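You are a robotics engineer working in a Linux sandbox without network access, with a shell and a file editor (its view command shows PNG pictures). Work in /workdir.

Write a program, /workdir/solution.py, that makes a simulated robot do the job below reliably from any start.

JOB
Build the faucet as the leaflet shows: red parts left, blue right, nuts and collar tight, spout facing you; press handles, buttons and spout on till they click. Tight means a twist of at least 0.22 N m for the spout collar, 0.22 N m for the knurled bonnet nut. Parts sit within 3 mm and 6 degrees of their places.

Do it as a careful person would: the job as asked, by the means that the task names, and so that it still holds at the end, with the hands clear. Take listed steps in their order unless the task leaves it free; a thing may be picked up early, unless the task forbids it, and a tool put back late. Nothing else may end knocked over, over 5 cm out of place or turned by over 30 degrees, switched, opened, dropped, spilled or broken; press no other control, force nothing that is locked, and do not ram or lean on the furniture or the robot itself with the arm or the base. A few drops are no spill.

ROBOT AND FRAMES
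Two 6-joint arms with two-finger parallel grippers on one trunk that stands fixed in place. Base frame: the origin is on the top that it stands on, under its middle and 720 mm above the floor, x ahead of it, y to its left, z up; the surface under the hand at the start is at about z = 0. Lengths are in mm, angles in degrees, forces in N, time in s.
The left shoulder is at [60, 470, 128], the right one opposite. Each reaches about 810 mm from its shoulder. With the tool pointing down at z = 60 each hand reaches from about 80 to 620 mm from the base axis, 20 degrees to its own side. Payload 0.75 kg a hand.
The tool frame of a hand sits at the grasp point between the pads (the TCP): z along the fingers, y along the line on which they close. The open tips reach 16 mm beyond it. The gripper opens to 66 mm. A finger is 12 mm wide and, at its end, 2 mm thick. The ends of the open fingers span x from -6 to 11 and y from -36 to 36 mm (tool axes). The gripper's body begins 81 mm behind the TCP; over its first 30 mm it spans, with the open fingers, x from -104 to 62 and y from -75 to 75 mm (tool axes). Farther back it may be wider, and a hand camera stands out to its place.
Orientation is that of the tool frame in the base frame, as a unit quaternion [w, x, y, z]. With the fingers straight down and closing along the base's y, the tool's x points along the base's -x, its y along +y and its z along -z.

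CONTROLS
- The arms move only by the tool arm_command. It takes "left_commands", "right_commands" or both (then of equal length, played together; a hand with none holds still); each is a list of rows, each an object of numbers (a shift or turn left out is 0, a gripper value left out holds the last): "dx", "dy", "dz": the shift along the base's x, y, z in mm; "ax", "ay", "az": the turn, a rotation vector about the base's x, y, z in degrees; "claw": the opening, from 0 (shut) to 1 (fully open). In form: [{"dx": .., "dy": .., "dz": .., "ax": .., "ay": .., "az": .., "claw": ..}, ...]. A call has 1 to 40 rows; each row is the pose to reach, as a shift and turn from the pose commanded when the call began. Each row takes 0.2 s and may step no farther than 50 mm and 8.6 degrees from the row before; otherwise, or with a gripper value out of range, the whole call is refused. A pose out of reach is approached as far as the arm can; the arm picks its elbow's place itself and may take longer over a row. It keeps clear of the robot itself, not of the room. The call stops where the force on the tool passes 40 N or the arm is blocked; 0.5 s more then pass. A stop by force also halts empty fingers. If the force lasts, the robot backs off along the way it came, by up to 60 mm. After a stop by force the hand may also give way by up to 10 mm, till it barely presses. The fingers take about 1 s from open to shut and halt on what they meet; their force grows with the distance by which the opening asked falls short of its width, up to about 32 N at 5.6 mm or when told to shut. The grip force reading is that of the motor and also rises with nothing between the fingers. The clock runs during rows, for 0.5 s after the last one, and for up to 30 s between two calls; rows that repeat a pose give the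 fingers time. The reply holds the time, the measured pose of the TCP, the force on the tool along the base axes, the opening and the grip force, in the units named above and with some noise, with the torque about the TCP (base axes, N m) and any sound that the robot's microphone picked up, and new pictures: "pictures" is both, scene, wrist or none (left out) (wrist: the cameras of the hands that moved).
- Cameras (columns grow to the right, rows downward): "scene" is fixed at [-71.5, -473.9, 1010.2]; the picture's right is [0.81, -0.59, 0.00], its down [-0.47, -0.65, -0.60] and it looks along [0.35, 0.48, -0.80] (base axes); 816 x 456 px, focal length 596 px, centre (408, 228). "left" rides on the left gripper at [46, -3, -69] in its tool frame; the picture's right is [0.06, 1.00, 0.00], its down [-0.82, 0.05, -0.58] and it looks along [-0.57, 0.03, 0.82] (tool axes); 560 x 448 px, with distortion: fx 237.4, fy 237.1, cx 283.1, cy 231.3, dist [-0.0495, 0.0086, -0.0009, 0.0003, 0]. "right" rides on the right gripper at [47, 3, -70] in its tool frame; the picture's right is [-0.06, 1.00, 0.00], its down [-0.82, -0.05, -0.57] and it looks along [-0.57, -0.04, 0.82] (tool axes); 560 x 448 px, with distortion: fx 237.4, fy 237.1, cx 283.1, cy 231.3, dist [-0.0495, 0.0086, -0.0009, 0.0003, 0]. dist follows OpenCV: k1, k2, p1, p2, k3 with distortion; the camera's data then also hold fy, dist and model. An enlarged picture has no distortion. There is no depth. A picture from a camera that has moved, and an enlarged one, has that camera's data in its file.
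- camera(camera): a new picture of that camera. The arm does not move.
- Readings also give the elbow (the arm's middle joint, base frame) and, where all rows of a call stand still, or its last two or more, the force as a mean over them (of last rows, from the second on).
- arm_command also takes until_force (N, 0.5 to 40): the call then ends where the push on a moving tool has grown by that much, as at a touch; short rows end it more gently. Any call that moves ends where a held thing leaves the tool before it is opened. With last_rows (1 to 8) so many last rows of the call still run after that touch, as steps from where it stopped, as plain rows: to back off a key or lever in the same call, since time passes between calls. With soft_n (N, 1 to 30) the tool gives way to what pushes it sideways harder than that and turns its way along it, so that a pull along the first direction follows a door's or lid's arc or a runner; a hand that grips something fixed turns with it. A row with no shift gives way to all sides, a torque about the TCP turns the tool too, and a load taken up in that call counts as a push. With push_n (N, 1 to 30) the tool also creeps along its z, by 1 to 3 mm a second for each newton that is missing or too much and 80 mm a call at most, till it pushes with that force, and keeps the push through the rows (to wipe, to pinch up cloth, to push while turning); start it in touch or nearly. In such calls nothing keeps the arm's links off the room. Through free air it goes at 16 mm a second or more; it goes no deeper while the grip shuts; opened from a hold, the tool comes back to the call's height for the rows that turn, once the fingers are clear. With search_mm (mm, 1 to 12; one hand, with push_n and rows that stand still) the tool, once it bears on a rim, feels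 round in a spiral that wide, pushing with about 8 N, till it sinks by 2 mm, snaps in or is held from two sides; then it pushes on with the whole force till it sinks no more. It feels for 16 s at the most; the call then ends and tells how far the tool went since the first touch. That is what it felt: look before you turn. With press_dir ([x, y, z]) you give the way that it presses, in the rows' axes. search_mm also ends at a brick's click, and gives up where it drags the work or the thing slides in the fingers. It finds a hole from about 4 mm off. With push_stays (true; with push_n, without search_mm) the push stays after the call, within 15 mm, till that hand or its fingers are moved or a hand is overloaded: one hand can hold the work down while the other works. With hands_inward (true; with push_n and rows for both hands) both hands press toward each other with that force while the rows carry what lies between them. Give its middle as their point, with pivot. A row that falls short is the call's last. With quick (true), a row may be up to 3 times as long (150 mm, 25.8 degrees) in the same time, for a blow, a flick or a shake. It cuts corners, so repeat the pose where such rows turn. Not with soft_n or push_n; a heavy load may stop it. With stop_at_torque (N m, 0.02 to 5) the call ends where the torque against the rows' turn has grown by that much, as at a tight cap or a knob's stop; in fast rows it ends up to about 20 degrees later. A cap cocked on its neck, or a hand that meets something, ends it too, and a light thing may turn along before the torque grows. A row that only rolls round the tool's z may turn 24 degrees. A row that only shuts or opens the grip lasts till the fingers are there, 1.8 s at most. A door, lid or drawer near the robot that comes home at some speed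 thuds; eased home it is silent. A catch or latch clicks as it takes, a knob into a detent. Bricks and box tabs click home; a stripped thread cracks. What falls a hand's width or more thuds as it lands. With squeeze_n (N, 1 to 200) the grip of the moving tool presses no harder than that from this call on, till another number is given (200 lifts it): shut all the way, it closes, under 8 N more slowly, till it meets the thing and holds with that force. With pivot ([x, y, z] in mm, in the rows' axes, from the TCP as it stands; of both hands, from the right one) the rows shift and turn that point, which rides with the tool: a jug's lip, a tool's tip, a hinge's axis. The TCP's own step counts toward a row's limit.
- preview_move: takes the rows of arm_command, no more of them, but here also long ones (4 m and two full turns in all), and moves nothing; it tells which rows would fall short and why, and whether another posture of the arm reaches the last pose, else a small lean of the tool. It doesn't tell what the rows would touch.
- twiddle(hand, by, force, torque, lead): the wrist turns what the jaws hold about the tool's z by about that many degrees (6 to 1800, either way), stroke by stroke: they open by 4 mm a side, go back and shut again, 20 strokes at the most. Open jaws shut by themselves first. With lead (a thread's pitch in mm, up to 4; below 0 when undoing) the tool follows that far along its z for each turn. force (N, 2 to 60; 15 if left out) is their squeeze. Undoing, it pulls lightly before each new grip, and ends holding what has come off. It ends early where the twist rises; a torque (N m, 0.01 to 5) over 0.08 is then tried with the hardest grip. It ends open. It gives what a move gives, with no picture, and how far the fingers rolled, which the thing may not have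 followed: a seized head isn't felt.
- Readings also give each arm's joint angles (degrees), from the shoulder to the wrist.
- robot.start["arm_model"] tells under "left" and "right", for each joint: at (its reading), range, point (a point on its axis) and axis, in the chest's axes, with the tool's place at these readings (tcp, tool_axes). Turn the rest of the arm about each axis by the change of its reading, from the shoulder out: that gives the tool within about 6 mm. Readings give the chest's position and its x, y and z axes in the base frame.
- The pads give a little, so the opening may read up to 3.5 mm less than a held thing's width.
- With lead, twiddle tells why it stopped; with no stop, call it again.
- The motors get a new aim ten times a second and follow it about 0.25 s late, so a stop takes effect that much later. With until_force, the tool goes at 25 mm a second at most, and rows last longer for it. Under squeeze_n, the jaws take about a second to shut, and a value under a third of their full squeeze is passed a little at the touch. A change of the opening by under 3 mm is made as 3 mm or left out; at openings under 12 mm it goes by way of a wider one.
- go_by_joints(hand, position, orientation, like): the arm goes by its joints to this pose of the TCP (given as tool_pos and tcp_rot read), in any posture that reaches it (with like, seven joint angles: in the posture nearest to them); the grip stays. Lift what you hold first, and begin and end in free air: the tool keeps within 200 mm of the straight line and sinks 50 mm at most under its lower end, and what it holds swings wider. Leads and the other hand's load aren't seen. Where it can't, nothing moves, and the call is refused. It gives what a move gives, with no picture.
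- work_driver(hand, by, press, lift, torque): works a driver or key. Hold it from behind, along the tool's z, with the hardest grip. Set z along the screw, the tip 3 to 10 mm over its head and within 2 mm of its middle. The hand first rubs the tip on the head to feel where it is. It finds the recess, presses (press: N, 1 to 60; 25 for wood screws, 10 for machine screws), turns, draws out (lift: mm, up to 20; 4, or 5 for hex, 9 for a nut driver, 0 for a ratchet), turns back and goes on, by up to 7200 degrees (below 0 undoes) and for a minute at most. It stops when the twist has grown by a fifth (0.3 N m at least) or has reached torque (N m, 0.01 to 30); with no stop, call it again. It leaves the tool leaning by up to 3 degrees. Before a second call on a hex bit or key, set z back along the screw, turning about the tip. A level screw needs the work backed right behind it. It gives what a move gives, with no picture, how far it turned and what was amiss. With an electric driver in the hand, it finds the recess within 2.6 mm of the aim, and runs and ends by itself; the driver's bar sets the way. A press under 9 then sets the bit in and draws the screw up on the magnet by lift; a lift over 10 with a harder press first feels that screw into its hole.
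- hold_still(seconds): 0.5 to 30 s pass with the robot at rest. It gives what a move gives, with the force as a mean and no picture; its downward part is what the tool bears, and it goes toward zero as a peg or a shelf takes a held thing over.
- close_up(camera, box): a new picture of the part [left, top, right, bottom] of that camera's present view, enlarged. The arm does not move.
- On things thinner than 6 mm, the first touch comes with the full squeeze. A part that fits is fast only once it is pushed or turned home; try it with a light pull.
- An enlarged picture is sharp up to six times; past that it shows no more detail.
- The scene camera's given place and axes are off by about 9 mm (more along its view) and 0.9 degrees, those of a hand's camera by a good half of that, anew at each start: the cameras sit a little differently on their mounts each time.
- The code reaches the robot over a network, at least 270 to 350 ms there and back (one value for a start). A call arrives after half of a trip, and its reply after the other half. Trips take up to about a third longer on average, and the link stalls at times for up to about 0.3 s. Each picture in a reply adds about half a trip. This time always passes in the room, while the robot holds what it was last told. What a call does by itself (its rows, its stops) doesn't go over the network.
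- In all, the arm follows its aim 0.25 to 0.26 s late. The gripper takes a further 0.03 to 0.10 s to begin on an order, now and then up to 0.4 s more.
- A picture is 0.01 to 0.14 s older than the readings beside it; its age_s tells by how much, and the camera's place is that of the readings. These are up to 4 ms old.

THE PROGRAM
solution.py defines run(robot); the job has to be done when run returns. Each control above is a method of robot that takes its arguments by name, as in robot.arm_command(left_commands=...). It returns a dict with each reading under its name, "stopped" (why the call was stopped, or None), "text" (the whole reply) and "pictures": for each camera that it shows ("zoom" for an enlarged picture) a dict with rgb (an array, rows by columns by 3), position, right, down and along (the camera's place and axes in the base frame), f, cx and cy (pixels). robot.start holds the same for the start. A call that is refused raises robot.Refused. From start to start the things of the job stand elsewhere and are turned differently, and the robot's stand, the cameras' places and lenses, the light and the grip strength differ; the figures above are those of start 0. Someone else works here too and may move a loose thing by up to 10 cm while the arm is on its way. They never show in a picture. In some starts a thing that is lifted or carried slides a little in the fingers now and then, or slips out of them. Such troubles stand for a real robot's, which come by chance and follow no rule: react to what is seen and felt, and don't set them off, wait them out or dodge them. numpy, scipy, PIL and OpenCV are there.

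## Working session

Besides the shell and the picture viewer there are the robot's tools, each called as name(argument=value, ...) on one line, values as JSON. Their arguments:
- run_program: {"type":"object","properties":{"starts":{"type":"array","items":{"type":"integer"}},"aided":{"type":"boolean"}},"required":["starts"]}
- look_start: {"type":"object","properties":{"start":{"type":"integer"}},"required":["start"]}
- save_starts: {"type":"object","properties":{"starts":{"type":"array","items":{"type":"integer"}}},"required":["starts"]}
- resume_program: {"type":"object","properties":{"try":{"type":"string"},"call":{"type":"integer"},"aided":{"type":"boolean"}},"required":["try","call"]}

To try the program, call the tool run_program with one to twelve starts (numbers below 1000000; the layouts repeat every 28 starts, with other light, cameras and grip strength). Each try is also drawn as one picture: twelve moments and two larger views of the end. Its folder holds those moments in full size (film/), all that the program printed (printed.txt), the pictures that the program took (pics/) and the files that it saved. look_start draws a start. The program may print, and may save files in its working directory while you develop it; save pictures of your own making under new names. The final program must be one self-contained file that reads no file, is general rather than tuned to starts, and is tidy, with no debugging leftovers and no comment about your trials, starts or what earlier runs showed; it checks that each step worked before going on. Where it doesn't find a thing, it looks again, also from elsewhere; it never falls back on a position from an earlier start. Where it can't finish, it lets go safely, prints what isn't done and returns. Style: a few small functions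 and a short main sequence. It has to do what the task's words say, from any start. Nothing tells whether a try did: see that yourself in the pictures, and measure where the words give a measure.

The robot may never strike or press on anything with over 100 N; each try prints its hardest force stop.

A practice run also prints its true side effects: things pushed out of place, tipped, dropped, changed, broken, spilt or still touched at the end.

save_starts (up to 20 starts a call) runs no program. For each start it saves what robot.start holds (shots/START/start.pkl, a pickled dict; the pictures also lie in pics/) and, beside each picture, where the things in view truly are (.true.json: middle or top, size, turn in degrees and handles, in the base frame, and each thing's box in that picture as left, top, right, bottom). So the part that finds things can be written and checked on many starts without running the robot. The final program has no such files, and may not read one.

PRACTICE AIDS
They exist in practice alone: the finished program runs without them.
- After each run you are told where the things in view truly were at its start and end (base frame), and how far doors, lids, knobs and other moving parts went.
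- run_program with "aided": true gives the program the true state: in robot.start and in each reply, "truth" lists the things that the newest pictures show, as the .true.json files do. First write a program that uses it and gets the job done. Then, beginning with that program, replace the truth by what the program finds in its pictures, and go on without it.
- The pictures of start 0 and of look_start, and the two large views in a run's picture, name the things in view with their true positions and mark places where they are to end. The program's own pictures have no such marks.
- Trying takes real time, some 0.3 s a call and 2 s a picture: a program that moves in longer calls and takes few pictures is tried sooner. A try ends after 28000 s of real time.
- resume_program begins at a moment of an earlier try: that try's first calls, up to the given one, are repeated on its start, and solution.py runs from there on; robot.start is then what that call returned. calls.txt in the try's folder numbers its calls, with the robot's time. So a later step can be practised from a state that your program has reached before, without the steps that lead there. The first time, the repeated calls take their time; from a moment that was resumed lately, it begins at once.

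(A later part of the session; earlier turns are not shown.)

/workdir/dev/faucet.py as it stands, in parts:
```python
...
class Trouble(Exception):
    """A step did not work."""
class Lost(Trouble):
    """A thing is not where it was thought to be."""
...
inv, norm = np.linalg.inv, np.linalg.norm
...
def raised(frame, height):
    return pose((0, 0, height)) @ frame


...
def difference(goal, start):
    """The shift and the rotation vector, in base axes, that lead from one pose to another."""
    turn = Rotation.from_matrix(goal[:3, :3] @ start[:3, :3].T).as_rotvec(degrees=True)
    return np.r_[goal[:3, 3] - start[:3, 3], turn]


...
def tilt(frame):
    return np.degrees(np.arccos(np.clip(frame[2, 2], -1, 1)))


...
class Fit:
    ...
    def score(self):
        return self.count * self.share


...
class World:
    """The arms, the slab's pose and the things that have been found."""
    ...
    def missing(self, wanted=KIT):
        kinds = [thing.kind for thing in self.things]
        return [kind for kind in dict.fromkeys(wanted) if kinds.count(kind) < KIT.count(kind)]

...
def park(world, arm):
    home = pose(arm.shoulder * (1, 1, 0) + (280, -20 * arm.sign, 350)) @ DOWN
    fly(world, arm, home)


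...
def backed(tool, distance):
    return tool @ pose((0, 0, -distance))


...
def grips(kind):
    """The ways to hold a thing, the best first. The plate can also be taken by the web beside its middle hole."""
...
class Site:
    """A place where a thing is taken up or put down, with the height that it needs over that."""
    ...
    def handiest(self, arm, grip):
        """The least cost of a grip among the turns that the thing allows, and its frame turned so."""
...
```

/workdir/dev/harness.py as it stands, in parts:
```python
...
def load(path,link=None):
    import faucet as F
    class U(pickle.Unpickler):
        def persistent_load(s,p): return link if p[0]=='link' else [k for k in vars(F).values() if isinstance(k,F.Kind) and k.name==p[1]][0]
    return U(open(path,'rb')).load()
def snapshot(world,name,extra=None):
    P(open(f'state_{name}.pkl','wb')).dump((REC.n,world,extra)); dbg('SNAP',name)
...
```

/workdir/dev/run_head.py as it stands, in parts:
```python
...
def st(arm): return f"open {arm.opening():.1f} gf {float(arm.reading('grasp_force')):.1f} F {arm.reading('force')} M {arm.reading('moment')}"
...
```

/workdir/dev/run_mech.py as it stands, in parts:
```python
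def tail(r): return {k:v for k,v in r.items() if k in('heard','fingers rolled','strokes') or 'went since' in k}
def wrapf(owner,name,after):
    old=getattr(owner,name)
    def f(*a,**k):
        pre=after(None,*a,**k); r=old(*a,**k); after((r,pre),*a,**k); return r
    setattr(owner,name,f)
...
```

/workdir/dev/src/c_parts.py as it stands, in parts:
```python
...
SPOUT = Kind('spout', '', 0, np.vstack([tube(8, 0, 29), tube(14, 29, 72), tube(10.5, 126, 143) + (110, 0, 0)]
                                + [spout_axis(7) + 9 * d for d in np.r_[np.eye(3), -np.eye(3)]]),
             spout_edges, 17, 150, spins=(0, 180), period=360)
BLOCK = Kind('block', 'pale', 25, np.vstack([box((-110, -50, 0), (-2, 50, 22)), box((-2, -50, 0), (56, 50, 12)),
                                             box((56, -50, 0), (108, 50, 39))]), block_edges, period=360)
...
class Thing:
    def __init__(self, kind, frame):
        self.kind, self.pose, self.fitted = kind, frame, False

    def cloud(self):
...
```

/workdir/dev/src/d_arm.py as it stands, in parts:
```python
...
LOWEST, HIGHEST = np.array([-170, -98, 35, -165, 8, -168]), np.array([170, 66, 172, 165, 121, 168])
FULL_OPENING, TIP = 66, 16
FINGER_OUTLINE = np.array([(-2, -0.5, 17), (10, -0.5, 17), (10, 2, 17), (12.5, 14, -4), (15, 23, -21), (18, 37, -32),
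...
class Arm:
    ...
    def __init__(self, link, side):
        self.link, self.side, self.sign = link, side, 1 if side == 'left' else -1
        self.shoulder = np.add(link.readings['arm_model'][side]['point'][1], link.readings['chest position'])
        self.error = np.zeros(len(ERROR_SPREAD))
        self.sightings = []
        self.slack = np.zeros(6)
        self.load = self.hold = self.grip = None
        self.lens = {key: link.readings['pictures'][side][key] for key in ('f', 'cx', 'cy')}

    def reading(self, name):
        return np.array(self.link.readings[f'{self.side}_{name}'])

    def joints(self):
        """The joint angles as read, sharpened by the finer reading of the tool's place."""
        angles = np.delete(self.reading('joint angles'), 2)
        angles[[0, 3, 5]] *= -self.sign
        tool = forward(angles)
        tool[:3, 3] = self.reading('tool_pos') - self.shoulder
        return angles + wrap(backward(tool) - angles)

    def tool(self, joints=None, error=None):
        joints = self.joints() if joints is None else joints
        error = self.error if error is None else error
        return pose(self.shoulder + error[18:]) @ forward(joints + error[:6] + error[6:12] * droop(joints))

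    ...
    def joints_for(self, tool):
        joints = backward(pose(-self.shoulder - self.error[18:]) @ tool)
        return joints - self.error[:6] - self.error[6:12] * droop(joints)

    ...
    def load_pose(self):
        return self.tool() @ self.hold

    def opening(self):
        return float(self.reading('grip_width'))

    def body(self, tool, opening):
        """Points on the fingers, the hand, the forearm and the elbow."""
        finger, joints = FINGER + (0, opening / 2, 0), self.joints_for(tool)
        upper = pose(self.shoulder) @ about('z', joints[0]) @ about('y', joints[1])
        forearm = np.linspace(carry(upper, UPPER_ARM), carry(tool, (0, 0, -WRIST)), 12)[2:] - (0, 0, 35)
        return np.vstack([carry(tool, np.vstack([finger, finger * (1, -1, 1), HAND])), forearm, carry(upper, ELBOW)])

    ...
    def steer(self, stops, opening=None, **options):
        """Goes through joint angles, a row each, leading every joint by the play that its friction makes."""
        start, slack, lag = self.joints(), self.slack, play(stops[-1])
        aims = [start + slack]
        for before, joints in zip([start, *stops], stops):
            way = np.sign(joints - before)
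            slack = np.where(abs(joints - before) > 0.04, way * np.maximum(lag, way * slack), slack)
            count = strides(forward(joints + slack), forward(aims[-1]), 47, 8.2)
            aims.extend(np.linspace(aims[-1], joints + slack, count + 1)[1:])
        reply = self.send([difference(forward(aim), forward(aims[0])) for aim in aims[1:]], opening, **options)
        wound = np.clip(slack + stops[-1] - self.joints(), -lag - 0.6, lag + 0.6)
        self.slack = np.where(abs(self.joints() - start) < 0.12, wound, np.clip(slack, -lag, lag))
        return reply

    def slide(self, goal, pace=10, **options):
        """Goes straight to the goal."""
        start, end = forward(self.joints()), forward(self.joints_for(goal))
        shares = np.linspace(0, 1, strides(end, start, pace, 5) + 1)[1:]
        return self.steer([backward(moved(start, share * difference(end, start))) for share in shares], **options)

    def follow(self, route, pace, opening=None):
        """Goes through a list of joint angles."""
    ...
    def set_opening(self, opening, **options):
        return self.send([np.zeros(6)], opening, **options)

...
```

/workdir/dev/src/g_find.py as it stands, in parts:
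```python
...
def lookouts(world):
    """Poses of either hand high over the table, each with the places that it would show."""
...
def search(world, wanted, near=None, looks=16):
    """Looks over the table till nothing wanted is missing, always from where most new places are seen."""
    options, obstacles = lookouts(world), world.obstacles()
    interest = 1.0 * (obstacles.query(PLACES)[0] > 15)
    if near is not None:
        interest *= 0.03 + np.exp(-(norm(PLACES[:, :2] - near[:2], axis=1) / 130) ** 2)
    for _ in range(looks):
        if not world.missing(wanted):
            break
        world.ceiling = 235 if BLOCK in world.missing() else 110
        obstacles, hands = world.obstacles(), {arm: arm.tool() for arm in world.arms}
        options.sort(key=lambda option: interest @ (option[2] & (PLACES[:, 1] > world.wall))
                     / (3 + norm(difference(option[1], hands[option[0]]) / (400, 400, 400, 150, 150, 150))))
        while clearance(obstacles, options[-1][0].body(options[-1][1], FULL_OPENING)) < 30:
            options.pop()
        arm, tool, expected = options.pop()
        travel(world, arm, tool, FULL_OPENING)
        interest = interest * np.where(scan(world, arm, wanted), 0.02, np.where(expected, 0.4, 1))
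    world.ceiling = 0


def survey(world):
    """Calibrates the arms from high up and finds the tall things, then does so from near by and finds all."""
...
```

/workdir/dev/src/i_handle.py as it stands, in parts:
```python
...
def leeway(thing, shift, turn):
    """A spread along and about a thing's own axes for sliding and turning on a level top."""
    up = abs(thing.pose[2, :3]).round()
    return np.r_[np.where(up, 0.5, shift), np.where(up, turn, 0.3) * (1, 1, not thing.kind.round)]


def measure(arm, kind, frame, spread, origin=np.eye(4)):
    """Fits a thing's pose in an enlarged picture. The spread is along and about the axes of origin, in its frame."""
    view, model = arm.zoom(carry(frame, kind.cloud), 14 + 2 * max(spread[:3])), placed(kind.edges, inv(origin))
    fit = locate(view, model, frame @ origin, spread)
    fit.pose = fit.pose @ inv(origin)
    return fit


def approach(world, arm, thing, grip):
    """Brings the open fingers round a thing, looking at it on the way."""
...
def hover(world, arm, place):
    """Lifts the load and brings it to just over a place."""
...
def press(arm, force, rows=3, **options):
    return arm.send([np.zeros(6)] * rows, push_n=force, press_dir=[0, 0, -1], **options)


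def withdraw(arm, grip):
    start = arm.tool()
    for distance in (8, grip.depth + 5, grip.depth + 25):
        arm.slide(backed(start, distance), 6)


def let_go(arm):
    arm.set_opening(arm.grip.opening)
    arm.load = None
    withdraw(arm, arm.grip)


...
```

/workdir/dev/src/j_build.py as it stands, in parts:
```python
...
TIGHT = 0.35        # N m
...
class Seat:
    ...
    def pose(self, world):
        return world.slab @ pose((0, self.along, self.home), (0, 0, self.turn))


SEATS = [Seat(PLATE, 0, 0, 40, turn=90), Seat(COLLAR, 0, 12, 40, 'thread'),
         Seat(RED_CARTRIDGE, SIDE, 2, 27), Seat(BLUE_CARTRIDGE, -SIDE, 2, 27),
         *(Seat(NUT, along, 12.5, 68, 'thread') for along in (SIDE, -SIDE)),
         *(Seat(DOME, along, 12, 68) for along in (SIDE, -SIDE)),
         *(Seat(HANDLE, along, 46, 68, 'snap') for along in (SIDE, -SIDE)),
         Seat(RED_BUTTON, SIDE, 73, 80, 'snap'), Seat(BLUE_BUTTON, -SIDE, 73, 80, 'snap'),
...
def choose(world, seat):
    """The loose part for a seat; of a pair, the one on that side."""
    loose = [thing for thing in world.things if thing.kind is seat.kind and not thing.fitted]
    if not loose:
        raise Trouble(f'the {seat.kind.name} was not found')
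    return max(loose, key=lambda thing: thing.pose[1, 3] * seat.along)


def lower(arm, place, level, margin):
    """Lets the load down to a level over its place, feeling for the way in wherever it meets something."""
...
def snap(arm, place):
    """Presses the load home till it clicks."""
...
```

```bash
cd /workdir/dev/src; cat h_plan.py i_handle.py j_build.py
```

```text
# ---------------------------------------------------------------- planning grips

@dataclass(eq=False)
class Grip:
    """The poses of tool and pads in a thing's frame, and how far the hand backs off to be clear of the thing."""
    tool: np.ndarray
    pads: np.ndarray
    depth: float
    width: float
    opening: float
    cost: float


@dataclass
class Move:
    cost: float
    arm: Arm = None
    grip: Grip = None
    source: np.ndarray = None
    goal: np.ndarray = None


def backed(tool, distance):
    return tool @ pose((0, 0, -distance))


def grip_on(kind, spin=0, lean=0, place=None, width=None, spare=25, cost=0):
    pads, width = pose(place or (0, 0, kind.grip), (0, 0, spin)), width or kind.width
    tool = pads @ about('y', lean) @ DOWN @ pose((-kind.offset, 0, -8))
    depth = 45 if kind is SPOUT and lean else max(kind.height - pads[2, 3], 0) + 12
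    return Grip(tool, pads, depth, width, min(width + spare, FULL_OPENING), cost + abs(lean / 6) ** 1.5)


def spout_grips():
    """Grips from the side on the spout's riser that keep the hand off its bend."""
    bend = cKDTree(SPOUT.cloud)
    for lean, spin, height in grid((-30, -40, -52, -64), range(60, 301, 15), [112]):
        grip = grip_on(SPOUT, spin, lean, (0, 0, height), cost=-0.8 * abs(lean / 6) ** 1.5)
        finger = FINGER + (0, grip.opening / 2, 0)
        if all(clearance(bend, carry(backed(grip.tool, back), np.vstack([finger, finger * (1, -1, 1), HAND]))) > 9
               for back in (0, 20, 45)):
            yield grip


@functools.cache
def grips(kind):
    """The ways to hold a thing, the best first. The plate can also be taken by the web beside its middle hole."""
    leans = (0,) if kind is SPOUT else (0, 12, -12, 24, -24, 34, -34)
    found = [grip_on(kind, spin, lean) for lean in leans for spin in kind.spins]
    if kind is SPOUT:
        found += spout_grips()
    if kind is PLATE:
        found += [grip_on(kind, spin, lean, (0, y, 11), 11.7, 16, 3) for spin, lean, y in grid((0, 180), (0, -12), (21.5, -21.5))]
    return sorted(found, key=lambda grip: grip.cost)


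def awkwardness(arm, obstacles, tool, opening):
    """A cost for a pose of the hand: high near obstacles, with the arm stretched and with the wrist twisted."""
    points, joints = arm.body(tool, opening), arm.joints_for(tool)
    gaps = np.minimum(obstacles.query(points, distance_upper_bound=45)[0], points[:, 2] + 6)
    gaps[2 * len(FINGER):] -= 9
    return (3 * np.exp(-gaps / 2) + 0.01 * np.exp(-gaps / 12)).sum() \
        + (30 / joints[2]) ** 2 + abs(joints[3]) / 100 + (joints[5] / 200) ** 2


class Site:
    """A place where a thing is taken up or put down, with the height that it needs over that."""

    def __init__(self, obstacles, kind, frame, lift):
        self.obstacles, self.kind, self.frame, self.lift = obstacles, kind, frame, lift

    @functools.cache
    def handiest(self, arm, grip):
        """The least cost of a grip among the turns that the thing allows, and its frame turned so."""
        best = np.inf, self.frame
        for angle in range(0, 360, self.kind.period):
            turned = self.frame @ about('z', angle)
            tool = turned @ grip.tool
            tools = tool, backed(tool, grip.depth + 25), raised(tool, self.lift)
            if abs(tool[2, 1]) < 0.12 and tool[2, 2] < -0.3 and all(map(arm.reaches, tools)):
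                cost = sum(awkwardness(arm, self.obstacles, tool, grip.opening) for tool in tools[:2])
                best = min(best, (cost, turned), key=lambda option: option[0])
        return best


def best_move(world, source, goal, most=np.inf):
    best = Move(most)
    for grip, arm in itertools.product(grips(source.kind), world.arms):
        if grip.cost < best.cost and grip.cost + source.handiest(arm, grip)[0] < best.cost:
            (first, start), (second, end) = source.handiest(arm, grip), goal.handiest(arm, grip)
            best = min(best, Move(grip.cost + first + second, arm, grip, start, end), key=lambda move: move.cost)
    return best


def free_spots(obstacles, thing):
    """Roomy places on the table between the arms and near a thing. The spout can only be turned where it stands."""
    kind, spots, chosen = thing.kind, [], []
    if kind is SPOUT:
        return [thing.pose @ about('z', angle) for angle in (60, -60, 90, -90, 120, -120)]
    for x, y, angle in grid(range(120, 480, 20), range(-400, 401, 20), [0] if kind.round else range(0, kind.period, 15)):
        frame = pose((x, y, 0), (0, 0, angle))
        room = clearance(obstacles, carry(frame, kind.cloud[::4]), 45)
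        if room > 12:
            spots.append((frame, room - np.hypot(x - 60, 470 + abs(y)) / 5, room - norm(frame[:3, 3] - thing.pose[:3, 3]) / 5))
    for merit, count in ((1, 5), (2, 7)):
        for frame, *_ in sorted(spots, key=lambda spot: -spot[merit]):
            if len(chosen) < count and all(norm(difference(frame, other)) > 50 for other in chosen):
                chosen.append(frame)
    return chosen


def plan(world, thing, place, lift):
    """The next move of a thing, and whether that is to its place or to a spot where it can be gripped better."""
    obstacles, kind = world.obstacles([thing]), thing.kind
    source, goal = Site(obstacles, kind, thing.pose, 45), Site(obstacles, kind, place, lift)
    best = direct = best_move(world, source, goal)
    for frame in free_spots(obstacles, thing) if direct.cost > 9 else ():
        spot = Site(obstacles, kind, frame, 30)
        later = 6 + best_move(world, spot, goal, best.cost).cost
        move = best_move(world, source, spot, best.cost - later)
        if move.arm:
            best, move.cost = move, move.cost + later
    if best.arm is None:
        raise Trouble(f'there is no way to move the {kind.name}')
    return best, best is direct


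# ---------------------------------------------------------------- picking and placing

def leeway(thing, shift, turn):
    """A spread along and about a thing's own axes for sliding and turning on a level top."""
    up = abs(thing.pose[2, :3]).round()
    return np.r_[np.where(up, 0.5, shift), np.where(up, turn, 0.3) * (1, 1, not thing.kind.round)]


def measure(arm, kind, frame, spread, origin=np.eye(4)):
    """Fits a thing's pose in an enlarged picture. The spread is along and about the axes of origin, in its frame."""
    view, model = arm.zoom(carry(frame, kind.cloud), 14 + 2 * max(spread[:3])), placed(kind.edges, inv(origin))
    fit = locate(view, model, frame @ origin, spread)
    fit.pose = fit.pose @ inv(origin)
    return fit


def approach(world, arm, thing, grip):
    """Brings the open fingers round a thing, looking at it on the way."""
    travel(world, arm, backed(thing.pose @ grip.tool, grip.depth + 25), grip.opening)
    for shift in (6, 2, 2, 2):
        fit = measure(arm, thing.kind, thing.pose, leeway(thing, shift, shift / 2))
        if fit.share < 0.35:
            raise Lost(thing, 'is not where it was seen')
        thing.pose = fit.pose
        if shift < 6 and norm((inv(thing.pose @ grip.tool) @ arm.tool())[:2, 3]) < 2:
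            break
        arm.settle(*(backed(thing.pose @ grip.tool, grip.depth + more) for more in (24, 0)))
    arm.slide(backed(thing.pose @ grip.tool, 5), 6)
    arm.slide(thing.pose @ grip.tool, 2)


def feel_load(arm):
    if abs(arm.opening() - arm.grip.width) > 4.5 or arm.reading('grasp_force') < 8:
        raise Lost(arm.load, 'is not properly between the fingers')
    arm.load.pose = arm.load_pose()


def check_load(arm):
    """Makes sure that the load is still between the fingers, and measures how it sits there."""
    feel_load(arm)
    kind, fits = arm.load.kind, []
    for slide, swing in ((1.5, 1.5), (6, 14)):
        if all(fit.share < 0.5 for fit in fits):
            spread = slide, 0.7, slide, 0.2, swing, {15: 0, 90: 1.5, 360: 0.1}[kind.period]
            fits.append(measure(arm, kind, arm.load_pose(), spread, arm.grip.pads))
    best = fits[-1] if fits[-1].score > 1.3 * fits[0].score else fits[0]
    if best.share > 0.35:
        arm.hold = inv(arm.tool()) @ best.pose


def take(world, thing, move):
    arm, thing.pose = move.arm, move.source
    approach(world, arm, thing, move.grip)
    arm.set_opening(0)
    arm.load, arm.hold, arm.grip = thing, inv(arm.tool()) @ thing.pose, move.grip
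    feel_load(arm)


def hover(world, arm, place):
    """Lifts the load and brings it to just over a place."""
    arm.slide(raised(arm.tool(), 45 if arm.load.kind is SPOUT else 30), 6)
    check_load(arm)
    travel(world, arm, raised(place, 28) @ inv(arm.hold))
    check_load(arm)
    arm.settle(*(raised(place, height) @ inv(arm.hold) for height in (25, 4)))
    feel_load(arm)


def press(arm, force, rows=3, **options):
    return arm.send([np.zeros(6)] * rows, push_n=force, press_dir=[0, 0, -1], **options)


def withdraw(arm, grip):
    start = arm.tool()
    for distance in (8, grip.depth + 5, grip.depth + 25):
        arm.slide(backed(start, distance), 6)


def let_go(arm):
    arm.set_opening(arm.grip.opening)
    arm.load = None
    withdraw(arm, arm.grip)


def put_aside(world, arm, spot):
    """Sets the load down on the table, or turns the spout in its socket."""
    thing = arm.load
    if thing.kind is SPOUT:
        turn = wrap(heading(spot[:, 0]) - heading(thing.pose[:, 0]))
        arm.follow([arm.joints_for(thing.pose @ about('z', angle) @ inv(arm.hold)) for angle in np.linspace(0, turn, 9)], 5)
        thing.pose = pose(thing.pose[:3, 3], (0, 0, heading(spot[:, 0]))) @ about('y', tilt(SOCKET))
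    else:
        hover(world, arm, spot)
        press(arm, 2, 6)
        thing.pose = moved(spot, difference(arm.load_pose(), spot) * (1, 1, 0, 0, 0, 1))
    let_go(arm)


def fetch(world, thing, place, lift):
    """Gets a thing into a hand that can put it at a place, by way of other spots if need be."""
    for _ in range(5):
        move, direct = plan(world, thing, place, lift)
        take(world, thing, move)
        if direct:
            return move
        put_aside(world, move.arm, move.goal)
    raise Trouble(f'the {thing.kind.name} could not be brought within reach')


# ---------------------------------------------------------------- fitting the parts

TIGHT = 0.35        # N m
RUN_DOWN = 5.5      # how far a ring sinks along its thread


@dataclass
class Seat:
    """Where a part goes. Heights are those of its foot over the slab."""
    kind: Kind
    along: float
    home: float
    entry: float            # where it first meets the work
    joint: str = 'loose'
    turn: float = 0

    def pose(self, world):
        return world.slab @ pose((0, self.along, self.home), (0, 0, self.turn))


SEATS = [Seat(PLATE, 0, 0, 40, turn=90), Seat(COLLAR, 0, 12, 40, 'thread'),
         Seat(RED_CARTRIDGE, SIDE, 2, 27), Seat(BLUE_CARTRIDGE, -SIDE, 2, 27),
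         *(Seat(NUT, along, 12.5, 68, 'thread') for along in (SIDE, -SIDE)),
         *(Seat(DOME, along, 12, 68) for along in (SIDE, -SIDE)),
         *(Seat(HANDLE, along, 46, 68, 'snap') for along in (SIDE, -SIDE)),
         Seat(RED_BUTTON, SIDE, 73, 80, 'snap'), Seat(BLUE_BUTTON, -SIDE, 73, 80, 'snap'),
         Seat(SPOUT, 0, 11, 40, 'snap', 180)]


def choose(world, seat):
    """The loose part for a seat; of a pair, the one on that side."""
    loose = [thing for thing in world.things if thing.kind is seat.kind and not thing.fitted]
    if not loose:
        raise Trouble(f'the {seat.kind.name} was not found')
    return max(loose, key=lambda thing: thing.pose[1, 3] * seat.along)


def lower(arm, place, level, margin):
    """Lets the load down to a level over its place, feeling for the way in wherever it meets something."""
    def height():
        return arm.load_pose()[2, 3] - place[2, 3] - level

    searches, clicks = 0, arm.link.clicks
    for _ in range(25):
        feel_load(arm)
        start = height()
        if start < 1 or arm.link.clicks > clicks:
            return
        aim = max(start - 6, -1)
        arm.slide(raised(place, level + aim) @ inv(arm.hold), 2.5)
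        if height() > max((start + aim) / 2, 1):
            start = height()
            press(arm, 5, 5)
            if height() > start - 1.5:
                if height() < margin:
                    return
                searches += 1
                if searches > 4:
                    break
                press(arm, 8, search_mm=4)
                place = pose(difference(arm.load_pose(), place)[:3] * (1, 1, 0)) @ place
    raise Trouble(f'the {arm.load.kind.name} does not go on')


def snap(arm, place):
    """Presses the load home till it clicks."""
    clicks = arm.link.clicks
    lower(arm, place, 3, 3)
    for force, options in ((12, {}), (20, {}), (28, {}), (28, {'search_mm': 3})):
        if arm.link.clicks == clicks:
            press(arm, force, 8, **options)
    if arm.link.clicks == clicks:
        raise Trouble(f'the {arm.load.kind.name} does not click')


def tighten(world, thing):
    """Runs a ring down its thread with the fingers till it is tight."""
    grip, site = grips(thing.kind)[0], Site(world.obstacles([thing]), thing.kind, thing.pose, 0)
    arm = min(world.arms, key=lambda arm: site.handiest(arm, grip)[0])
    thing.pose = site.handiest(arm, grip)[1]
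    approach(world, arm, thing, grip)
    turned = 0
    for _ in range(6):
        reply = arm.link('twiddle', hand=arm.side, by=400, force=15, torque=TIGHT, lead=1.5)
        turned += reply['fingers rolled']
        if 'twist' in str(reply['stopped']):
            break
        arm.follow([arm.joints_for(raised(thing.pose, -min(turned / 240, RUN_DOWN)) @ grip.tool)], 5, FULL_OPENING)
    withdraw(arm, grip)
    if 'twist' not in str(reply['stopped']):
        raise Trouble(f'the {thing.kind.name} does not get tight')
    return arm


def inspect(arm, thing):
    """Looks whether a part sits as it should."""
    fit = measure(arm, thing.kind, thing.pose, (2, 2, 3, 4, 4, 0 if thing.kind.round else 5))
    return fit


def fit_part(world, seat):
    thing = choose(world, seat)
    move = fetch(world, thing, seat.pose(world), seat.entry - seat.home + 28)
    arm, place = move.arm, move.goal
    hover(world, arm, raised(place, seat.entry - seat.home))
    if seat.joint == 'snap':
        snap(arm, place)
    else:
        lower(arm, place, RUN_DOWN if seat.joint == 'thread' else 0, 3)
    press(arm, 1)
    let_go(arm)
    if seat.joint == 'thread':
        thing.pose = raised(place, RUN_DOWN)
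        arm = tighten(world, thing)
    thing.pose = place
    inspect(arm, thing)
    thing.fitted = True
```

```bash
cd /workdir/dev; cat run_head.py run_mech.py run_find.py harness.py; cat /tmp/body.py; cat sheet.py off.py
```

```text
import sys; sys.path.insert(0,'/workdir/dev')
import harness as H, faucet as F, numpy as np, traceback, time, stub
from harness import dbg
from faucet import *
def first(w,kind): return [t for t in w.things if t.kind is kind and not t.fitted][0]
def rel(w,T): return difference(inv(w.slab)@T,pose())
def st(arm): return f"open {arm.opening():.1f} gf {float(arm.reading('grasp_force')):.1f} F {arm.reading('force')} M {arm.reading('moment')}"
def say(r): return r['text'].split('left_tool_pos')[0].replace('\n',' | ')[:400]
def run(robot):
    R=H.attach(F,robot); t0=time.time()
    try: main(R)
    except Exception: dbg(traceback.format_exc())
    dbg('real',time.time()-t0); H.finish()
def tail(r): return {k:v for k,v in r.items() if k in('heard','fingers rolled','strokes') or 'went since' in k}
def wrapf(owner,name,after):
    old=getattr(owner,name)
    def f(*a,**k):
        pre=after(None,*a,**k); r=old(*a,**k); after((r,pre),*a,**k); return r
    setattr(owner,name,f)
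def _settle(r,s,a,b,*k):
    if r is None: return H.REC.n
    dbg('   settle',H.REC.n-r[1],difference(s.tool(),b))
def _slide(r,s,g,*a,**k):
    if r is None: return s.tool()
    dbg('      slide',difference(g,r[1])[:3],'miss',difference(s.tool(),g),'F',s.reading('force'),tail(r[0]))
def _press(r,arm,force,*a,**k):
    if r is None: return arm.tool(),H.REC.t
    dbg('   press',force,k,'%.0fs'%(H.REC.t-r[1][1]),'went',difference(arm.tool(),r[1][0]),st(arm),tail(r[0]))
def _check(r,arm):
    if r is None: return arm.hold
    dbg('   load',arm.load.kind.name,'change',difference(arm.hold,r[1]),'vs nominal',difference(arm.hold,inv(arm.grip.tool)),st(arm))
def _plan(r,w,thing,*a):
    if r is None: H.TAG[0]=thing.kind.name; return time.time()
    m,direct=r[0]; dbg('PLAN',thing.kind.name,thing.pose[:3,3],m.arm.side,direct,'cost %.1f'%m.cost,'lean %.0f'%(180-tilt(m.grip.tool)),m.goal[:3,3],'%.1fs'%(time.time()-r[1]))
wrapf(F.Arm,'settle',_settle); wrapf(F.Arm,'slide',_slide); wrapf(F,'press',_press); wrapf(F,'check_load',_check); wrapf(F,'plan',_plan)
from faucet import *

def truth_of(kind,near):
    tr=H.REC._r.close_up(camera='scene',box=[0,0,816,456]).get('truth') or []; H.REC.n+=1
    c=[t for t in tr if stub.NAMES.get(t['name']) is kind]
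    return min([(t['centre'],t['yaw'],t['tilt'],t['foot_top_z']) for t in c],key=lambda t:norm(np.array(t[0][:2])-near[:2]),default=None)
def _measure(r,arm,kind,frame,spread,*a):
    if r is None: return
    f=r[0]; dbg('    measure v',len(H.VIEWS)-1,kind.name,np.array(spread),'share %.2f'%f.share,f.count,'moved',difference(f.pose,frame))
def _inspect(r,arm,thing,*a):
    if r is None: return
    if AIDED: dbg('  INSPECT',thing.kind.name,thing.pose[:3,3],'truth',truth_of(thing.kind,thing.pose[:3,3]))
def _link(r,s,control,**k):
    if r is not None and control=='twiddle':
        a=k['hand']; dbg('   twiddle',k['by'],tail(r[0]),r[0][a+'_tool_pos'],r[0][a+'_joint angles'][-1])
def _take(r,w,thing,move):
    if r is not None: dbg('  TOOK',thing.kind.name,st(move.arm),move.arm.joints().round())
def _lower(r,arm,place,*a):
    d=difference(arm.load_pose(),place); dbg('  LOWER','from' if r is None else 'to',d,arm.joints().round() if r is None else '')
AIDED=True
wrapf(F,'measure',_measure); wrapf(F,'inspect',_inspect); wrapf(F.Link,'__call__',_link); wrapf(F,'take',_take); wrapf(F,'lower',_lower)
def _ident(r,arm,tries):
    if r is None: H.TAG[0]='zoom '+tries[0][0].colour; H.FITS.clear(); return len(H.VIEWS),time.time()
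    H.TAG[0]='scan'
    H.VIEWS[-1].update(tries=[(k.name,g) for k,g in tries])
    dbg('  IDENT v',len(H.VIEWS)-1,tries[0][0].colour,tries[0][1][:2,3],'->',r[0] and (r[0][0].name,r[0][1].pose[:3,3]),' '.join(f'{n}:{s:.2f}' for n,s in H.FITS[-99:]),'%.1fs'%(time.time()-r[1][1]))
    H.FITS.clear()
def _scan(r,w,arm,*a):
    if r is None: H.TAG[0]='scan'; return
    dbg('SCAN',arm.side,arm.tool()[:3,3],arm.joints(),'sees',r[0].sum(),'wall',w.wall,'missing',[k.name for k in w.missing()])
def _loc(r,view,model,*a):
    if r is not None: H.FITS.append((([k.name for k in F.KIT if k.edges is model]+['-'])[0][-4:],r[0].share))
H.FITS=[]
wrapf(F,'identify',_ident); wrapf(F,'scan',_scan); wrapf(F,'locate',_loc)
def score(R,w):
    T=stub.things_from(stub.all_truth(R)); out=[]
    for t in w.things:
        c=[o for o in T if o.kind is t.kind]
        if not c: out.append(t.kind.name+' ?'); continue
        o=min(c,key=lambda o:norm(o.pose[:2,3]-t.pose[:2,3])); d=difference(t.pose,o.pose)
        out.append(f"{t.kind.name} {norm(d[:2]):.0f},z{d[2]:.0f}"+('' if t.kind.round and t.kind is not LEAFLET else f",a{wrap(d[5],t.kind.period if t.kind is not LEAFLET else 360):.0f}"))
    dbg('SCORE','; '.join(out),'MISSING',[k.name for k in w.missing()],'wall',w.wall,'slab',w.slab[:2,3],'views',len(H.VIEWS))
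def _slab(r,w,arm,p):
    if r is None: H.TAG[0]='slab'; return
    dbg('slab',arm.side,r[0],w.slab is not None and w.slab[:2,3],arm.joints())
wrapf(F,'sight_slab',_slab)
"""Logging harness (development only)."""
import sys, pickle, time, builtins, traceback, copy, os
import numpy as np
np.set_printoptions(precision=2,suppress=True,linewidth=190)
OUT=None
class Rec:
    def __init__(s,robot,n0=0):
        s._r=robot; s.n=n0; s.start=robot.start; s.Refused=robot.Refused; s.log=[]; s.truth={}; s.t=0; s.lastpic=None
    def __getattr__(s,name):
        f=getattr(s._r,name)
        def g(**kw):
            s.n+=1; r=f(**kw); s.t=r.get('time',s.t)
            s.log.append((s.n,name,kw,{k:v for k,v in r.items() if k!='pictures'}))
            if r.get('stopped'): dbg('  STOP',name,r['stopped'])
            return r
        return g
VERBOSE=[0]; REC=None; VIEWS=[]; TAG=['']
def dbg(*a): print(f'[{REC.n if REC else 0} {REC.t if REC else 0:.0f}s]',*a,file=OUT)
def attach(F,robot,n0=0):
    global REC,OUT
    OUT=open('dbg.txt','a',buffering=1)
    REC=Rec(robot,n0)
    old=F.Arm.view
    def view(s,picture,masked=True,joints=None):
        v=old(s,picture,masked,joints)
        if masked and joints is None:
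            import cv2
            os.makedirs('v',exist_ok=True); i=len(VIEWS)
            meta=dict(i=i,n=REC.n,tag=TAG[0],side=s.side,joints=s.joints(),tool=s.tool(),error=s.error.copy(),opening=s.opening(),eye=v.eye,truth=REC.log[-1][3].get('truth'),pic={k:x for k,x in picture.items() if k!='rgb'})
            cv2.imwrite(f'v/{i}.png',picture['rgb'][...,::-1]); VIEWS.append(meta); v.index=i
        return v
    F.Arm.view=view
    oldfit=F.Fit.__init__
    def fit(s,view,model,guess,*a,**k):
        oldfit(s,view,model,guess,*a,**k)
        if VERBOSE[0]: dbg('   fit v',getattr(view,'index','-'),getattr(model,'__name__',''),'share %.2f'%s.share,s.count,'at',s.pose[:3,3],'moved',F.difference(s.pose,guess))
    F.Fit.__init__=fit
    return REC
class P(pickle.Pickler):
    def persistent_id(s,o):
        import faucet as F
        if isinstance(o,F.Kind): return ('kind',o.name)
        if isinstance(o,F.Link): return ('link','')
def load(path,link=None):
    import faucet as F
    class U(pickle.Unpickler):
        def persistent_load(s,p): return link if p[0]=='link' else [k for k in vars(F).values() if isinstance(k,F.Kind) and k.name==p[1]][0]
    return U(open(path,'rb')).load()
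def snapshot(world,name,extra=None):
    P(open(f'state_{name}.pkl','wb')).dump((REC.n,world,extra)); dbg('SNAP',name)
def restore(run,name,robot):
    import faucet as F, glob
    n,world,extra=load(glob.glob('/workdir/runs/%03d_start%s'%(int(str(run).split(':')[0]),(str(run)+':*').split(':')[1]))[0]+f'/state_{name}.pkl',F.Link(robot)); REC.n=n
    for a in world.arms: a.slack=getattr(a,"slack",np.zeros(6)); a.load=getattr(a,"load",None)
    return world,extra
def finish():
    pickle.dump(REC.log,open('log.pkl','wb')); pickle.dump(VIEWS,open('views.pkl','wb'))
def tr(r,word): return [(t['centre'][2],t['yaw'],t['tilt']) for t in r.get('truth') or [] if word in t['name']]
def main(R):
    w,_=H.restore('29:6','0',R); R.n=160
    arm=w.arms[0]; grip=grips(COLLAR)[0]; arm.slack=np.array([0,.9,.4,0,0,0])
    base=arm.joints(); axis=arm.tool()[:3,3]
    def log(tag,r): dbg(tag,(arm.tool()[:3,3]-axis),'tilt %.1f'%(180-tilt(arm.tool())),'j6 %.0f'%arm.joints()[5],st(arm),tr(r,'collar'))
    turned=0
    for k in range(7):
        goal=arm.joints_for(raised(arm.tool(base),-min(turned/240,5.5))); goal[5]=-130
        arm.follow([goal],5,60); log('back',arm.link.readings)
        log('shut',arm.set_opening(0,squeeze_n=15))
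        j=arm.joints(); r=arm.steer([j+(0,0,0,0,0,a) for a in np.arange(8,270,8)],stop_at_torque=0.15); turned+=arm.joints()[5]-j[5]
        log('roll %.0f'%turned,r)
        if r['stopped']:
            log('hard',arm.set_opening(0,squeeze_n=200))
            for n in range(8):
                j=arm.joints(); r=arm.steer([j+(0,0,0,0,0,a) for a in (2,4,6,6,6)]); log('  more',r)
                if abs(arm.reading('moment')[2])>0.42: break
            break
        log('open',arm.set_opening(60))
    log('open',arm.set_opening(60))
"""sheet.py RUN [first last] : montage of the views of a run"""
from off import *
n=sys.argv[1]; M=metas(n)
sel=[int(a) for a in sys.argv[2].split(',')] if len(sys.argv)>2 and ',' in sys.argv[2] else range(int(sys.argv[2]),min(int(sys.argv[3]),len(M))) if len(sys.argv)>3 else range(len(M))
ims=[cv2.imread(f"{rundir(n)}/v/{i}.png")[...,::-1] for i in sel]
c=4 if len(ims)>6 else 3 if len(ims)>4 else 2
mont(ims,c,'/workdir/out/s.jpg',[f"{i} {M[i]['tag']}" for i in sel],(400,320) if c==4 else (520,416))
"""offline helpers"""
import sys,pickle,time; sys.path.insert(0,'/workdir/dev')
import numpy as np, cv2, build
build_src=build.source(); open('/workdir/dev/faucet.py','w').write(build_src)
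import faucet as F
from faucet import *
from mont import mont
np.set_printoptions(precision=2,suppress=True,linewidth=190)
import glob
def rundir(n):
    a,_,b=str(n).partition(':'); return glob.glob(f'/workdir/runs/{int(a):03d}_start{b or "*"}')[0]
def metas(n): return pickle.load(open(rundir(n)+'/views.pkl','rb'))
def logs(n): return pickle.load(open(rundir(n)+'/log.pkl','rb'))
def state(n,name):
    import harness
    return harness.load(rundir(n)+f'/state_{name}.pkl')[1]
def getview(n,m,arm=None):
    p=dict(m['pic']); p['rgb']=cv2.imread(f"{rundir(n)}/v/{m['i']}.png")[...,::-1]
    tool=arm.tool(m['joints']) if arm else m['tool']
    v=View(p,tool@arm.mount() if arm else m['eye']); v.tool=tool
    for s in(1,-1): v.cover(carry(tool,(FINGER_OUTLINE+(0,m['opening']/2,0))*(1,s,1)))
    if 'dist' in p: v.free[-20:]=0
    return v
def draw(v,model,T,im=None,reach=3):
    im=v.rgb.astype(np.uint8).copy() if im is None else im; rows,px,n=v.trace(model,T); off,ok,seen=find_edges(v,rows,px,n,reach)
    for u,k,o,g,s in zip(px,n,off,ok,seen):
        c=(0,255,0) if g and abs(o)<1 else (255,255,0) if g else (255,0,255) if s else (90,90,255)
        if abs(u).max()<2000: cv2.line(im,tuple(int(x) for x in np.round(u*16)),tuple(int(x) for x in np.round((u+2.5*k)*16)),c,1,cv2.LINE_AA,4)
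    return im
```

View /workdir/start0/pics/000_scene.png

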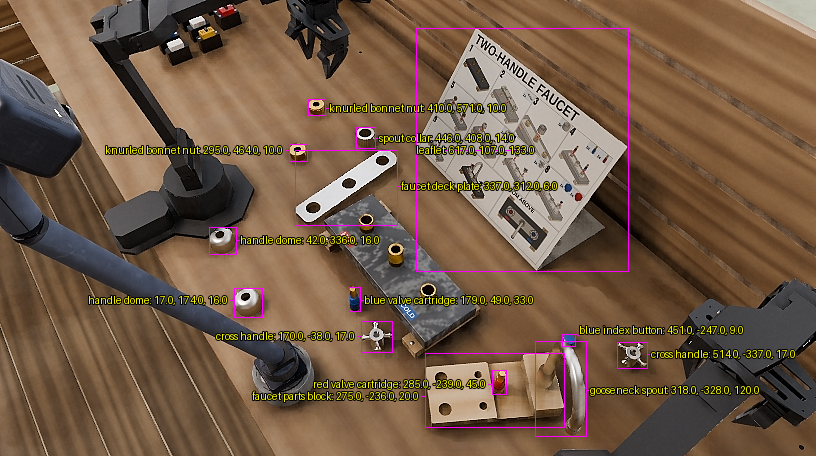

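```bash
cd /workdir; ls runs; cat runs/030_start6/dbg.txt | cut -c1-240 | head -70; cat dev/stub.py
```

```text
003_start0
004_start0
005_start0
006_start0
007_start4
008_start4
009_start4
010_start0
011_start0
012_start0
013_start0
014_start0
015_start0
016_start0
017_start0
018_start0
019_start0
020_start0
021_start0
022_start0
023_start0
024_start0
025_start0
026_start1
026_start3
027_start2
027_start27
028_start2
028_start27
029_start13
029_start6
030_start6
[161 411s] back [-0.37  1.76  7.1 ] tilt 4.8 j6 -132 open 60.0 gf 0.0 F [-4.4  8.6 -1.9] M [-0.2  -0.2  -0.06] [(80.0, -165.0, 0)]
[162 413s] shut [2.25 2.4  7.2 ] tilt 4.9 j6 -131 open 41.5 gf 12.9 F [0.1 1.7 2.7] M [ 0.09 -0.18 -0.04] [(80.0, -163.0, 0)]
[163 424s] roll 262 [ 1.56 -2.05  7.9 ] tilt 7.4 j6 131 open 41.0 gf 16.2 F [  5.2 -12.7   6. ] M [0.07 0.15 0.09] [(79.0, -57.0, 0)]
[164 426s] open [ 1.14 -0.65  6.38] tilt 7.8 j6 131 open 60.0 gf 0.1 F [ 2.6 -6.8  2. ] M [-0.08  0.06  0.03] [(79.0, -57.0, 0)]
[166 436s] back [ 0.11 -0.88 -2.45] tilt 1.8 j6 -131 open 60.0 gf 0.1 F [  4.1 -10.   -0.3] M [ 0.26  0.07 -0.03] [(79.0, -57.0, 0)]
[167 438s] shut [ 1.13 -1.07 -3.43] tilt 1.4 j6 -131 open 40.8 gf 12.8 F [ 1.5 -3.2 -0.4] M [-0.15 -0.15 -0.04] [(79.0, -57.0, 0)]
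[168 448s] roll 525 [ 4.28 -1.11 -0.31] tilt 2.2 j6 132 open 40.4 gf 13.7 F [ 10.2 -17.2   0.6] M [0.08 0.14 0.06] [(78.0, 36.0, 0)]
[169 450s] open [ 1.55 -0.55 -1.83] tilt 2.5 j6 132 open 60.4 gf 0.0 F [  6.2 -11.3   0. ] M [-0.21 -0.2   0.01] [(78.0, 35.0, 0)]
[171 461s] back [ 0.25 -0.28 -3.1 ] tilt 1.3 j6 -130 open 60.4 gf 0.1 F [ 3.8 -7.9 -2.6] M [ 0.   -0.04 -0.04] [(78.0, 35.0, 0)]
[172 463s] shut [ 1.66  0.24 -2.99] tilt 1.3 j6 -131 open 41.3 gf 13.5 F [  6.3 -11.5   0. ] M [0.23 0.11 0.01] [(78.0, 36.0, 0)]
[173 472s] roll 788 [ 3.99 -1.02 -0.11] tilt 2.2 j6 132 open 40.4 gf 13.3 F [  8.8 -16.3   1.9] M [0.12 0.15 0.1 ] [(77.0, 126.0, 0)]
[174 473s] open [ 2.46  1.17 -3.14] tilt 2.7 j6 133 open 60.4 gf 0.0 F [  6.5 -13.1  -0.3] M [0.24 0.1  0.01] [(77.0, 126.0, 0)]
[176 484s] back [ 0.67  1.02 -9.19] tilt 1.4 j6 -130 open 60.4 gf 0.0 F [-0.6  1.2 -3. ] M [-0.2  -0.21 -0.02] [(77.0, 126.0, 0)]
[177 485s] shut [ 1.58  0.93 -8.97] tilt 1.1 j6 -130 open 41.4 gf 13.2 F [ 4.5 -7.9  0. ] M [0.19 0.09 0.  ] [(77.0, 126.0, 0)]
[178 495s] roll 1050 [ 2.81 -0.94 -6.07] tilt 1.8 j6 132 open 40.3 gf 14.0 F [ 2.8 -5.6 -3.3] M [0.19 0.09 0.1 ] [(76.0, -144.0, 0)]
[179 496s] open [ 2.2   0.26 -7.79] tilt 2.0 j6 133 open 60.2 gf 0.0 F [  6.2 -11.6   0.5] M [0.23 0.09 0.02] [(76.0, -144.0, 0)]
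[181 506s] back [  1.28   0.13 -10.08] tilt 1.2 j6 -130 open 60.2 gf 0.1 F [ 4.2 -8.4 -2.3] M [ 0.03 -0.02 -0.03] [(76.0, -144.0, 0)]
[182 508s] shut [ 1.48  0.13 -9.88] tilt 1.2 j6 -131 open 41.3 gf 13.0 F [ 4.7 -9.3  0.1] M [ 0.24  0.15 -0.03] [(76.0, -144.0, 0)]
[183 511s]   STOP arm_command stopped in row 10 (left hand): the torque grew by the amount asked; the commanded pose is now the measured one
[183 511s] roll 1104 [ 5.27  0.88 -5.73] tilt 2.1 j6 -76 open 40.6 gf 12.8 F [-0.7  3.2  1.4] M [-0.31  0.03 -0.14] [(76.0, -176.0, 0)]
[184 513s] hard [ 5.27  0.98 -5.82] tilt 2.0 j6 -76 open 39.8 gf 28.6 F [ 4.6 -7.   6.7] M [ 0.65  0.29 -0.14] [(76.0, -176.0, 0)]
[185 515s]   more [ 5.38  0.88 -5.81] tilt 2.1 j6 -74 open 39.8 gf 27.7 F [ 2.1 -5.1  4.8] M [0.52 0.13 0.38] [(76.0, -178.0, 0)]
[186 517s]   more [ 5.69  0.68 -5.9 ] tilt 2.1 j6 -69 open 39.8 gf 28.1 F [-0.8 -0.7  1.2] M [ 0.31 -0.08  0.59] [(76.0, 178.0, 0)]
[187 518s] open [ 5.79  0.89 -5.91] tilt 2.1 j6 -65 open 59.9 gf 0.2 F [0.3 0.1 0.4] M [-0.02  0.06  0.02] [(76.0, 178.0, 0)]
[187 518s] real 54.69246220588684
import faucet as F, numpy as np, glob, json, os
from faucet import *
NAMES={'faucet deck plate':PLATE,'spout collar':COLLAR,'knurled bonnet nut':NUT,'handle dome':DOME,'cross handle':HANDLE,'red valve cartridge':RED_CARTRIDGE,'blue valve cartridge':BLUE_CARTRIDGE,'red index button':RED_BUTTON,'blue index button':BLUE_BUTTON,'gooseneck spout':SPOUT,'faucet parts block':BLOCK,'leaflet':LEAFLET}
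def things_from(truths):
    out=[]
    for t in truths:
        k=NAMES.get(t['name']); c=np.array(t['centre'])
        if k is None: continue
        T=pose((c[0],c[1],t['foot_top_z'][0]),(0,0,t['yaw'] if k.spins or k in(BLOCK,LEAFLET,SPOUT) else 0))
        if k is LEAFLET: T=T@about('z',90)@pose((-96,0,0))
        if k is BLOCK: T=T@about('z',90)
        if k is SPOUT: T=T@about('z',-90)@pose((-55,0,0))
        if not any(o.kind is k and norm(o.pose[:2,3]-T[:2,3])<15 for o in out): out.append(Thing(k,T))
    return out
def all_truth(R): return [t for l in R.log for t in (l[3].get('truth') or [])]+list(R.start.get('truth') or [])
def show(R,word):
    tr=R.close_up(camera='scene',box=[0,0,816,456]).get('truth') or []
    return [(t['name'],t['centre'],t['yaw'],t['tilt'],t['foot_top_z']) for t in tr if word in t['name']]
```

```bash
cd /workdir/dev; cp -r src src_v4; python3 - <<'EOF'
import re
def sub(f,a,b):
    s=open(f).read(); assert s.count(a)==1,(f,a,s.count(a)); open(f,'w').write(s.replace(a,b))
D='src/d_arm.py'
sub(D,"""        wound = np.clip(slack + stops[-1] - self.joints(), -lag - 0.6, lag + 0.6)
        self.slack = np.where(abs(self.joints() - start) < 0.12, wound, np.clip(slack, -lag, lag))
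        return reply
""","""        wound = np.clip(slack + stops[-1] - self.joints(), -lag - 0.6, lag + 0.6)
        idle = np.minimum(abs(self.joints() - start), abs(stops[-1] - start)) < 0.12
        self.slack = np.where(idle, wound, np.clip(slack, -lag, lag)) * (not reply['stopped'])
        return reply

    def roll(self, angle, rest=0, **options):
        \"\"\"Turns the wrist alone, and rests for some rows.\"\"\"
        angles = np.r_[np.linspace(0, angle, int(abs(angle) / 8) + 2)[1:], [angle] * rest]
        return self.steer(self.joints() + np.outer(angles, np.eye(6)[5]), **options)
""")
sub(D,"""    def body(self, tool, opening):""","""    def feels(self, grip):
        \"\"\"Whether the shut fingers have something between them that is as wide as the grip expects.\"\"\"
        return abs(self.opening() - grip.width) < 4.5 and self.reading('grasp_force') > 8

    def body(self, tool, opening):""")
sub(D,"self.load = self.hold = self.grip = None","self.load = self.hold = self.grip = self.origin = None")
I='src/i_handle.py'
sub(I,"if abs(arm.opening() - arm.grip.width) > 4.5 or arm.reading('grasp_force') < 8:","if not arm.feels(arm.grip):")
sub(I,"""    arm.set_opening(0)
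    arm.load, arm.hold, arm.grip = thing, inv(arm.tool()) @ thing.pose, move.grip
""","""    arm.set_opening(0, squeeze_n=HARDEST)
    arm.load, arm.hold, arm.grip, arm.origin = thing, inv(arm.tool()) @ thing.pose, move.grip, thing.pose
""")
sub(D,"FULL_OPENING, TIP = 66, 16","FULL_OPENING, TIP, HARDEST = 66, 16, 200")
sub(I,"fit = measure(arm, thing.kind, thing.pose, leeway(thing, shift, shift / 2))","fit = measure(arm, thing.kind, thing.pose, leeway(thing, shift, shift * {90: 3}.get(thing.kind.period, 0.5)))")
sub('src/c_parts.py',"self.kind, self.pose, self.fitted = kind, frame, False","self.kind, self.pose, self.fitted = kind, frame, False\n        self.turned = 0         # how far it has been screwed on")
J='src/j_build.py'
s=open(J).read()
s=s[:s.index('def tighten')]+'''def nip(arm):
    """Turns a snug ring on in small steps with the hardest grip; true once the twist is high enough."""
    arm.set_opening(0, squeeze_n=HARDEST)
    for _ in range(7):
        arm.roll(4, rest=3)
        if arm.reading('moment')[2] > TIGHT:
            return True
    return False


def tighten(world, thing):
    """Runs a ring down its thread, stroke by stroke, till it is tight."""
    grip, site = grips(thing.kind)[0], Site(world.obstacles([thing]), thing.kind, thing.pose, 0)
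    arm = min(world.arms, key=lambda arm: site.handiest(arm, grip)[0])
    thing.pose = site.handiest(arm, grip)[1]
    approach(world, arm, thing, grip)
    for _ in range(12):
        arm.roll(-STROKE - arm.joints()[5])
        arm.follow([np.r_[arm.joints_for(raised(thing.pose, -min(thing.turned / RUN_TURN, 1) * RUN_DOWN) @ grip.tool)[:5], -STROKE]], 3)
        arm.set_opening(0, squeeze_n=15)
        if not arm.feels(grip):
            raise Lost(thing, 'is not on its thread')
        snug = arm.roll(2 * STROKE, stop_at_torque=0.15)['stopped']
        thing.turned += arm.joints()[5] + STROKE
        tight = snug and thing.turned > 0.7 * RUN_TURN and nip(arm)
        arm.set_opening(grip.opening)
        if tight:
            withdraw(arm, grip)
            return arm
    raise Trouble(f'the {thing.kind.name} does not get tight')


def inspect(arm, thing):
    """Looks whether a part sits as it should."""
    fit = measure(arm, thing.kind, thing.pose, (2, 2, 3, 4, 4, 0 if thing.kind.round else 5))
    return fit


def fit_part(world, seat, thing):
    move = fetch(world, thing, seat.pose(world), seat.entry - seat.home + 28)
    arm, place = move.arm, move.goal
    hover(world, arm, raised(place, seat.entry - seat.home))
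    if seat.joint == 'snap':
        snap(arm, place)
    else:
        lower(arm, place, RUN_DOWN if seat.joint == 'thread' else 0, 3)
    press(arm, 1)
    let_go(arm)
    if seat.joint == 'thread':
        thing.pose = raised(place, RUN_DOWN)
        arm = tighten(world, thing)
    thing.pose = place
    inspect(arm, thing)
    thing.fitted = True


def free_hands(world):
    """Puts back whatever a hand still holds, opens the fingers and lifts them clear."""
    for arm in world.arms:
        if arm.load and arm.feels(arm.grip):
            put_back(world, arm)
        elif arm.tool()[2, 3] < 180:
            arm.load = None
            arm.set_opening(max(arm.opening(), arm.grip.opening if arm.grip else 0))
            arm.slide(backed(arm.tool(), 50), 6)
        arm.load = None


def build(world, seat):
    """Fits one part. After a mishap it frees the hands, finds the part anew and tries again."""
    near = None
    for _ in range(5):
        thing = None
        try:
            search(world, [BLOCK if seat.kind is SPOUT else seat.kind], near)
            thing = choose(world, seat)
            return fit_part(world, seat, thing)
        except Trouble as trouble:
            print(f'Trying again: {trouble}.')
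            free_hands(world)
            if thing:
                near = thing.pose[:3, 3]
                world.things = [other for other in world.things if other is not thing and (other.kind, seat.kind) != (BLOCK, SPOUT)]
    raise Trouble(f'the {seat.kind.name} could not be fitted')
'''
s=s.replace("""TIGHT = 0.35        # N m
RUN_DOWN = 5.5      # how far a ring sinks along its thread
""","""TIGHT = 0.4                         # N m as read, which includes the wrist's friction
RUN_DOWN, RUN_TURN = 5.5, 1100      # how far a ring sinks along its thread, and turns for that
STROKE = 130                        # of the wrist, to either side
""")
open(J,'w').write(s)
sub(I,"def fetch(",'''def put_back(world, arm):
    """Returns the load to where it was taken."""
    arm.slide(raised(arm.tool(), max(125 - arm.load_pose()[2, 3], 0)), 6)
    hover(world, arm, raised(arm.origin, 29 * (arm.load.kind is SPOUT)))
    lower(arm, arm.origin, 0, 8)
    press(arm, 1)
    let_go(arm)


def fetch(''')
sub('src/g_find.py',"""    options, obstacles = lookouts(world), world.obstacles()
""","""    if not world.missing(wanted):
        return
    options, obstacles = lookouts(world), world.obstacles()
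""")
EOF
cat >> run_mech.py <<'EOF'
def _roll(r,s,angle,*a,**k):
    if r is None: return s.tool()
    dbg('     roll %.0f'%angle,'went',difference(s.tool(),r[1])[:3],'z %.1f tilt %.1f'%(s.tool()[2,3],180-tilt(s.tool())),'j6 %.0f'%s.joints()[5],st(s),tail(r[0]))
wrapf(F.Arm,'roll',_roll)
F.print=lambda *a: (dbg('PRINT',*a),print(*a))
EOF
cat > /tmp/body.py <<'EOF'
def main(R):
    w=World(R); survey(w); score(R,w); H.snapshot(w,'surveyed')
    for i,seat in enumerate(SEATS):
        build(w,seat); H.snapshot(w,str(i))
    for arm in w.arms: park(w,arm)
EOF
cp /tmp/body.py /workdir/dev/body_full.py; ./mk
```

```text
(no output)
```

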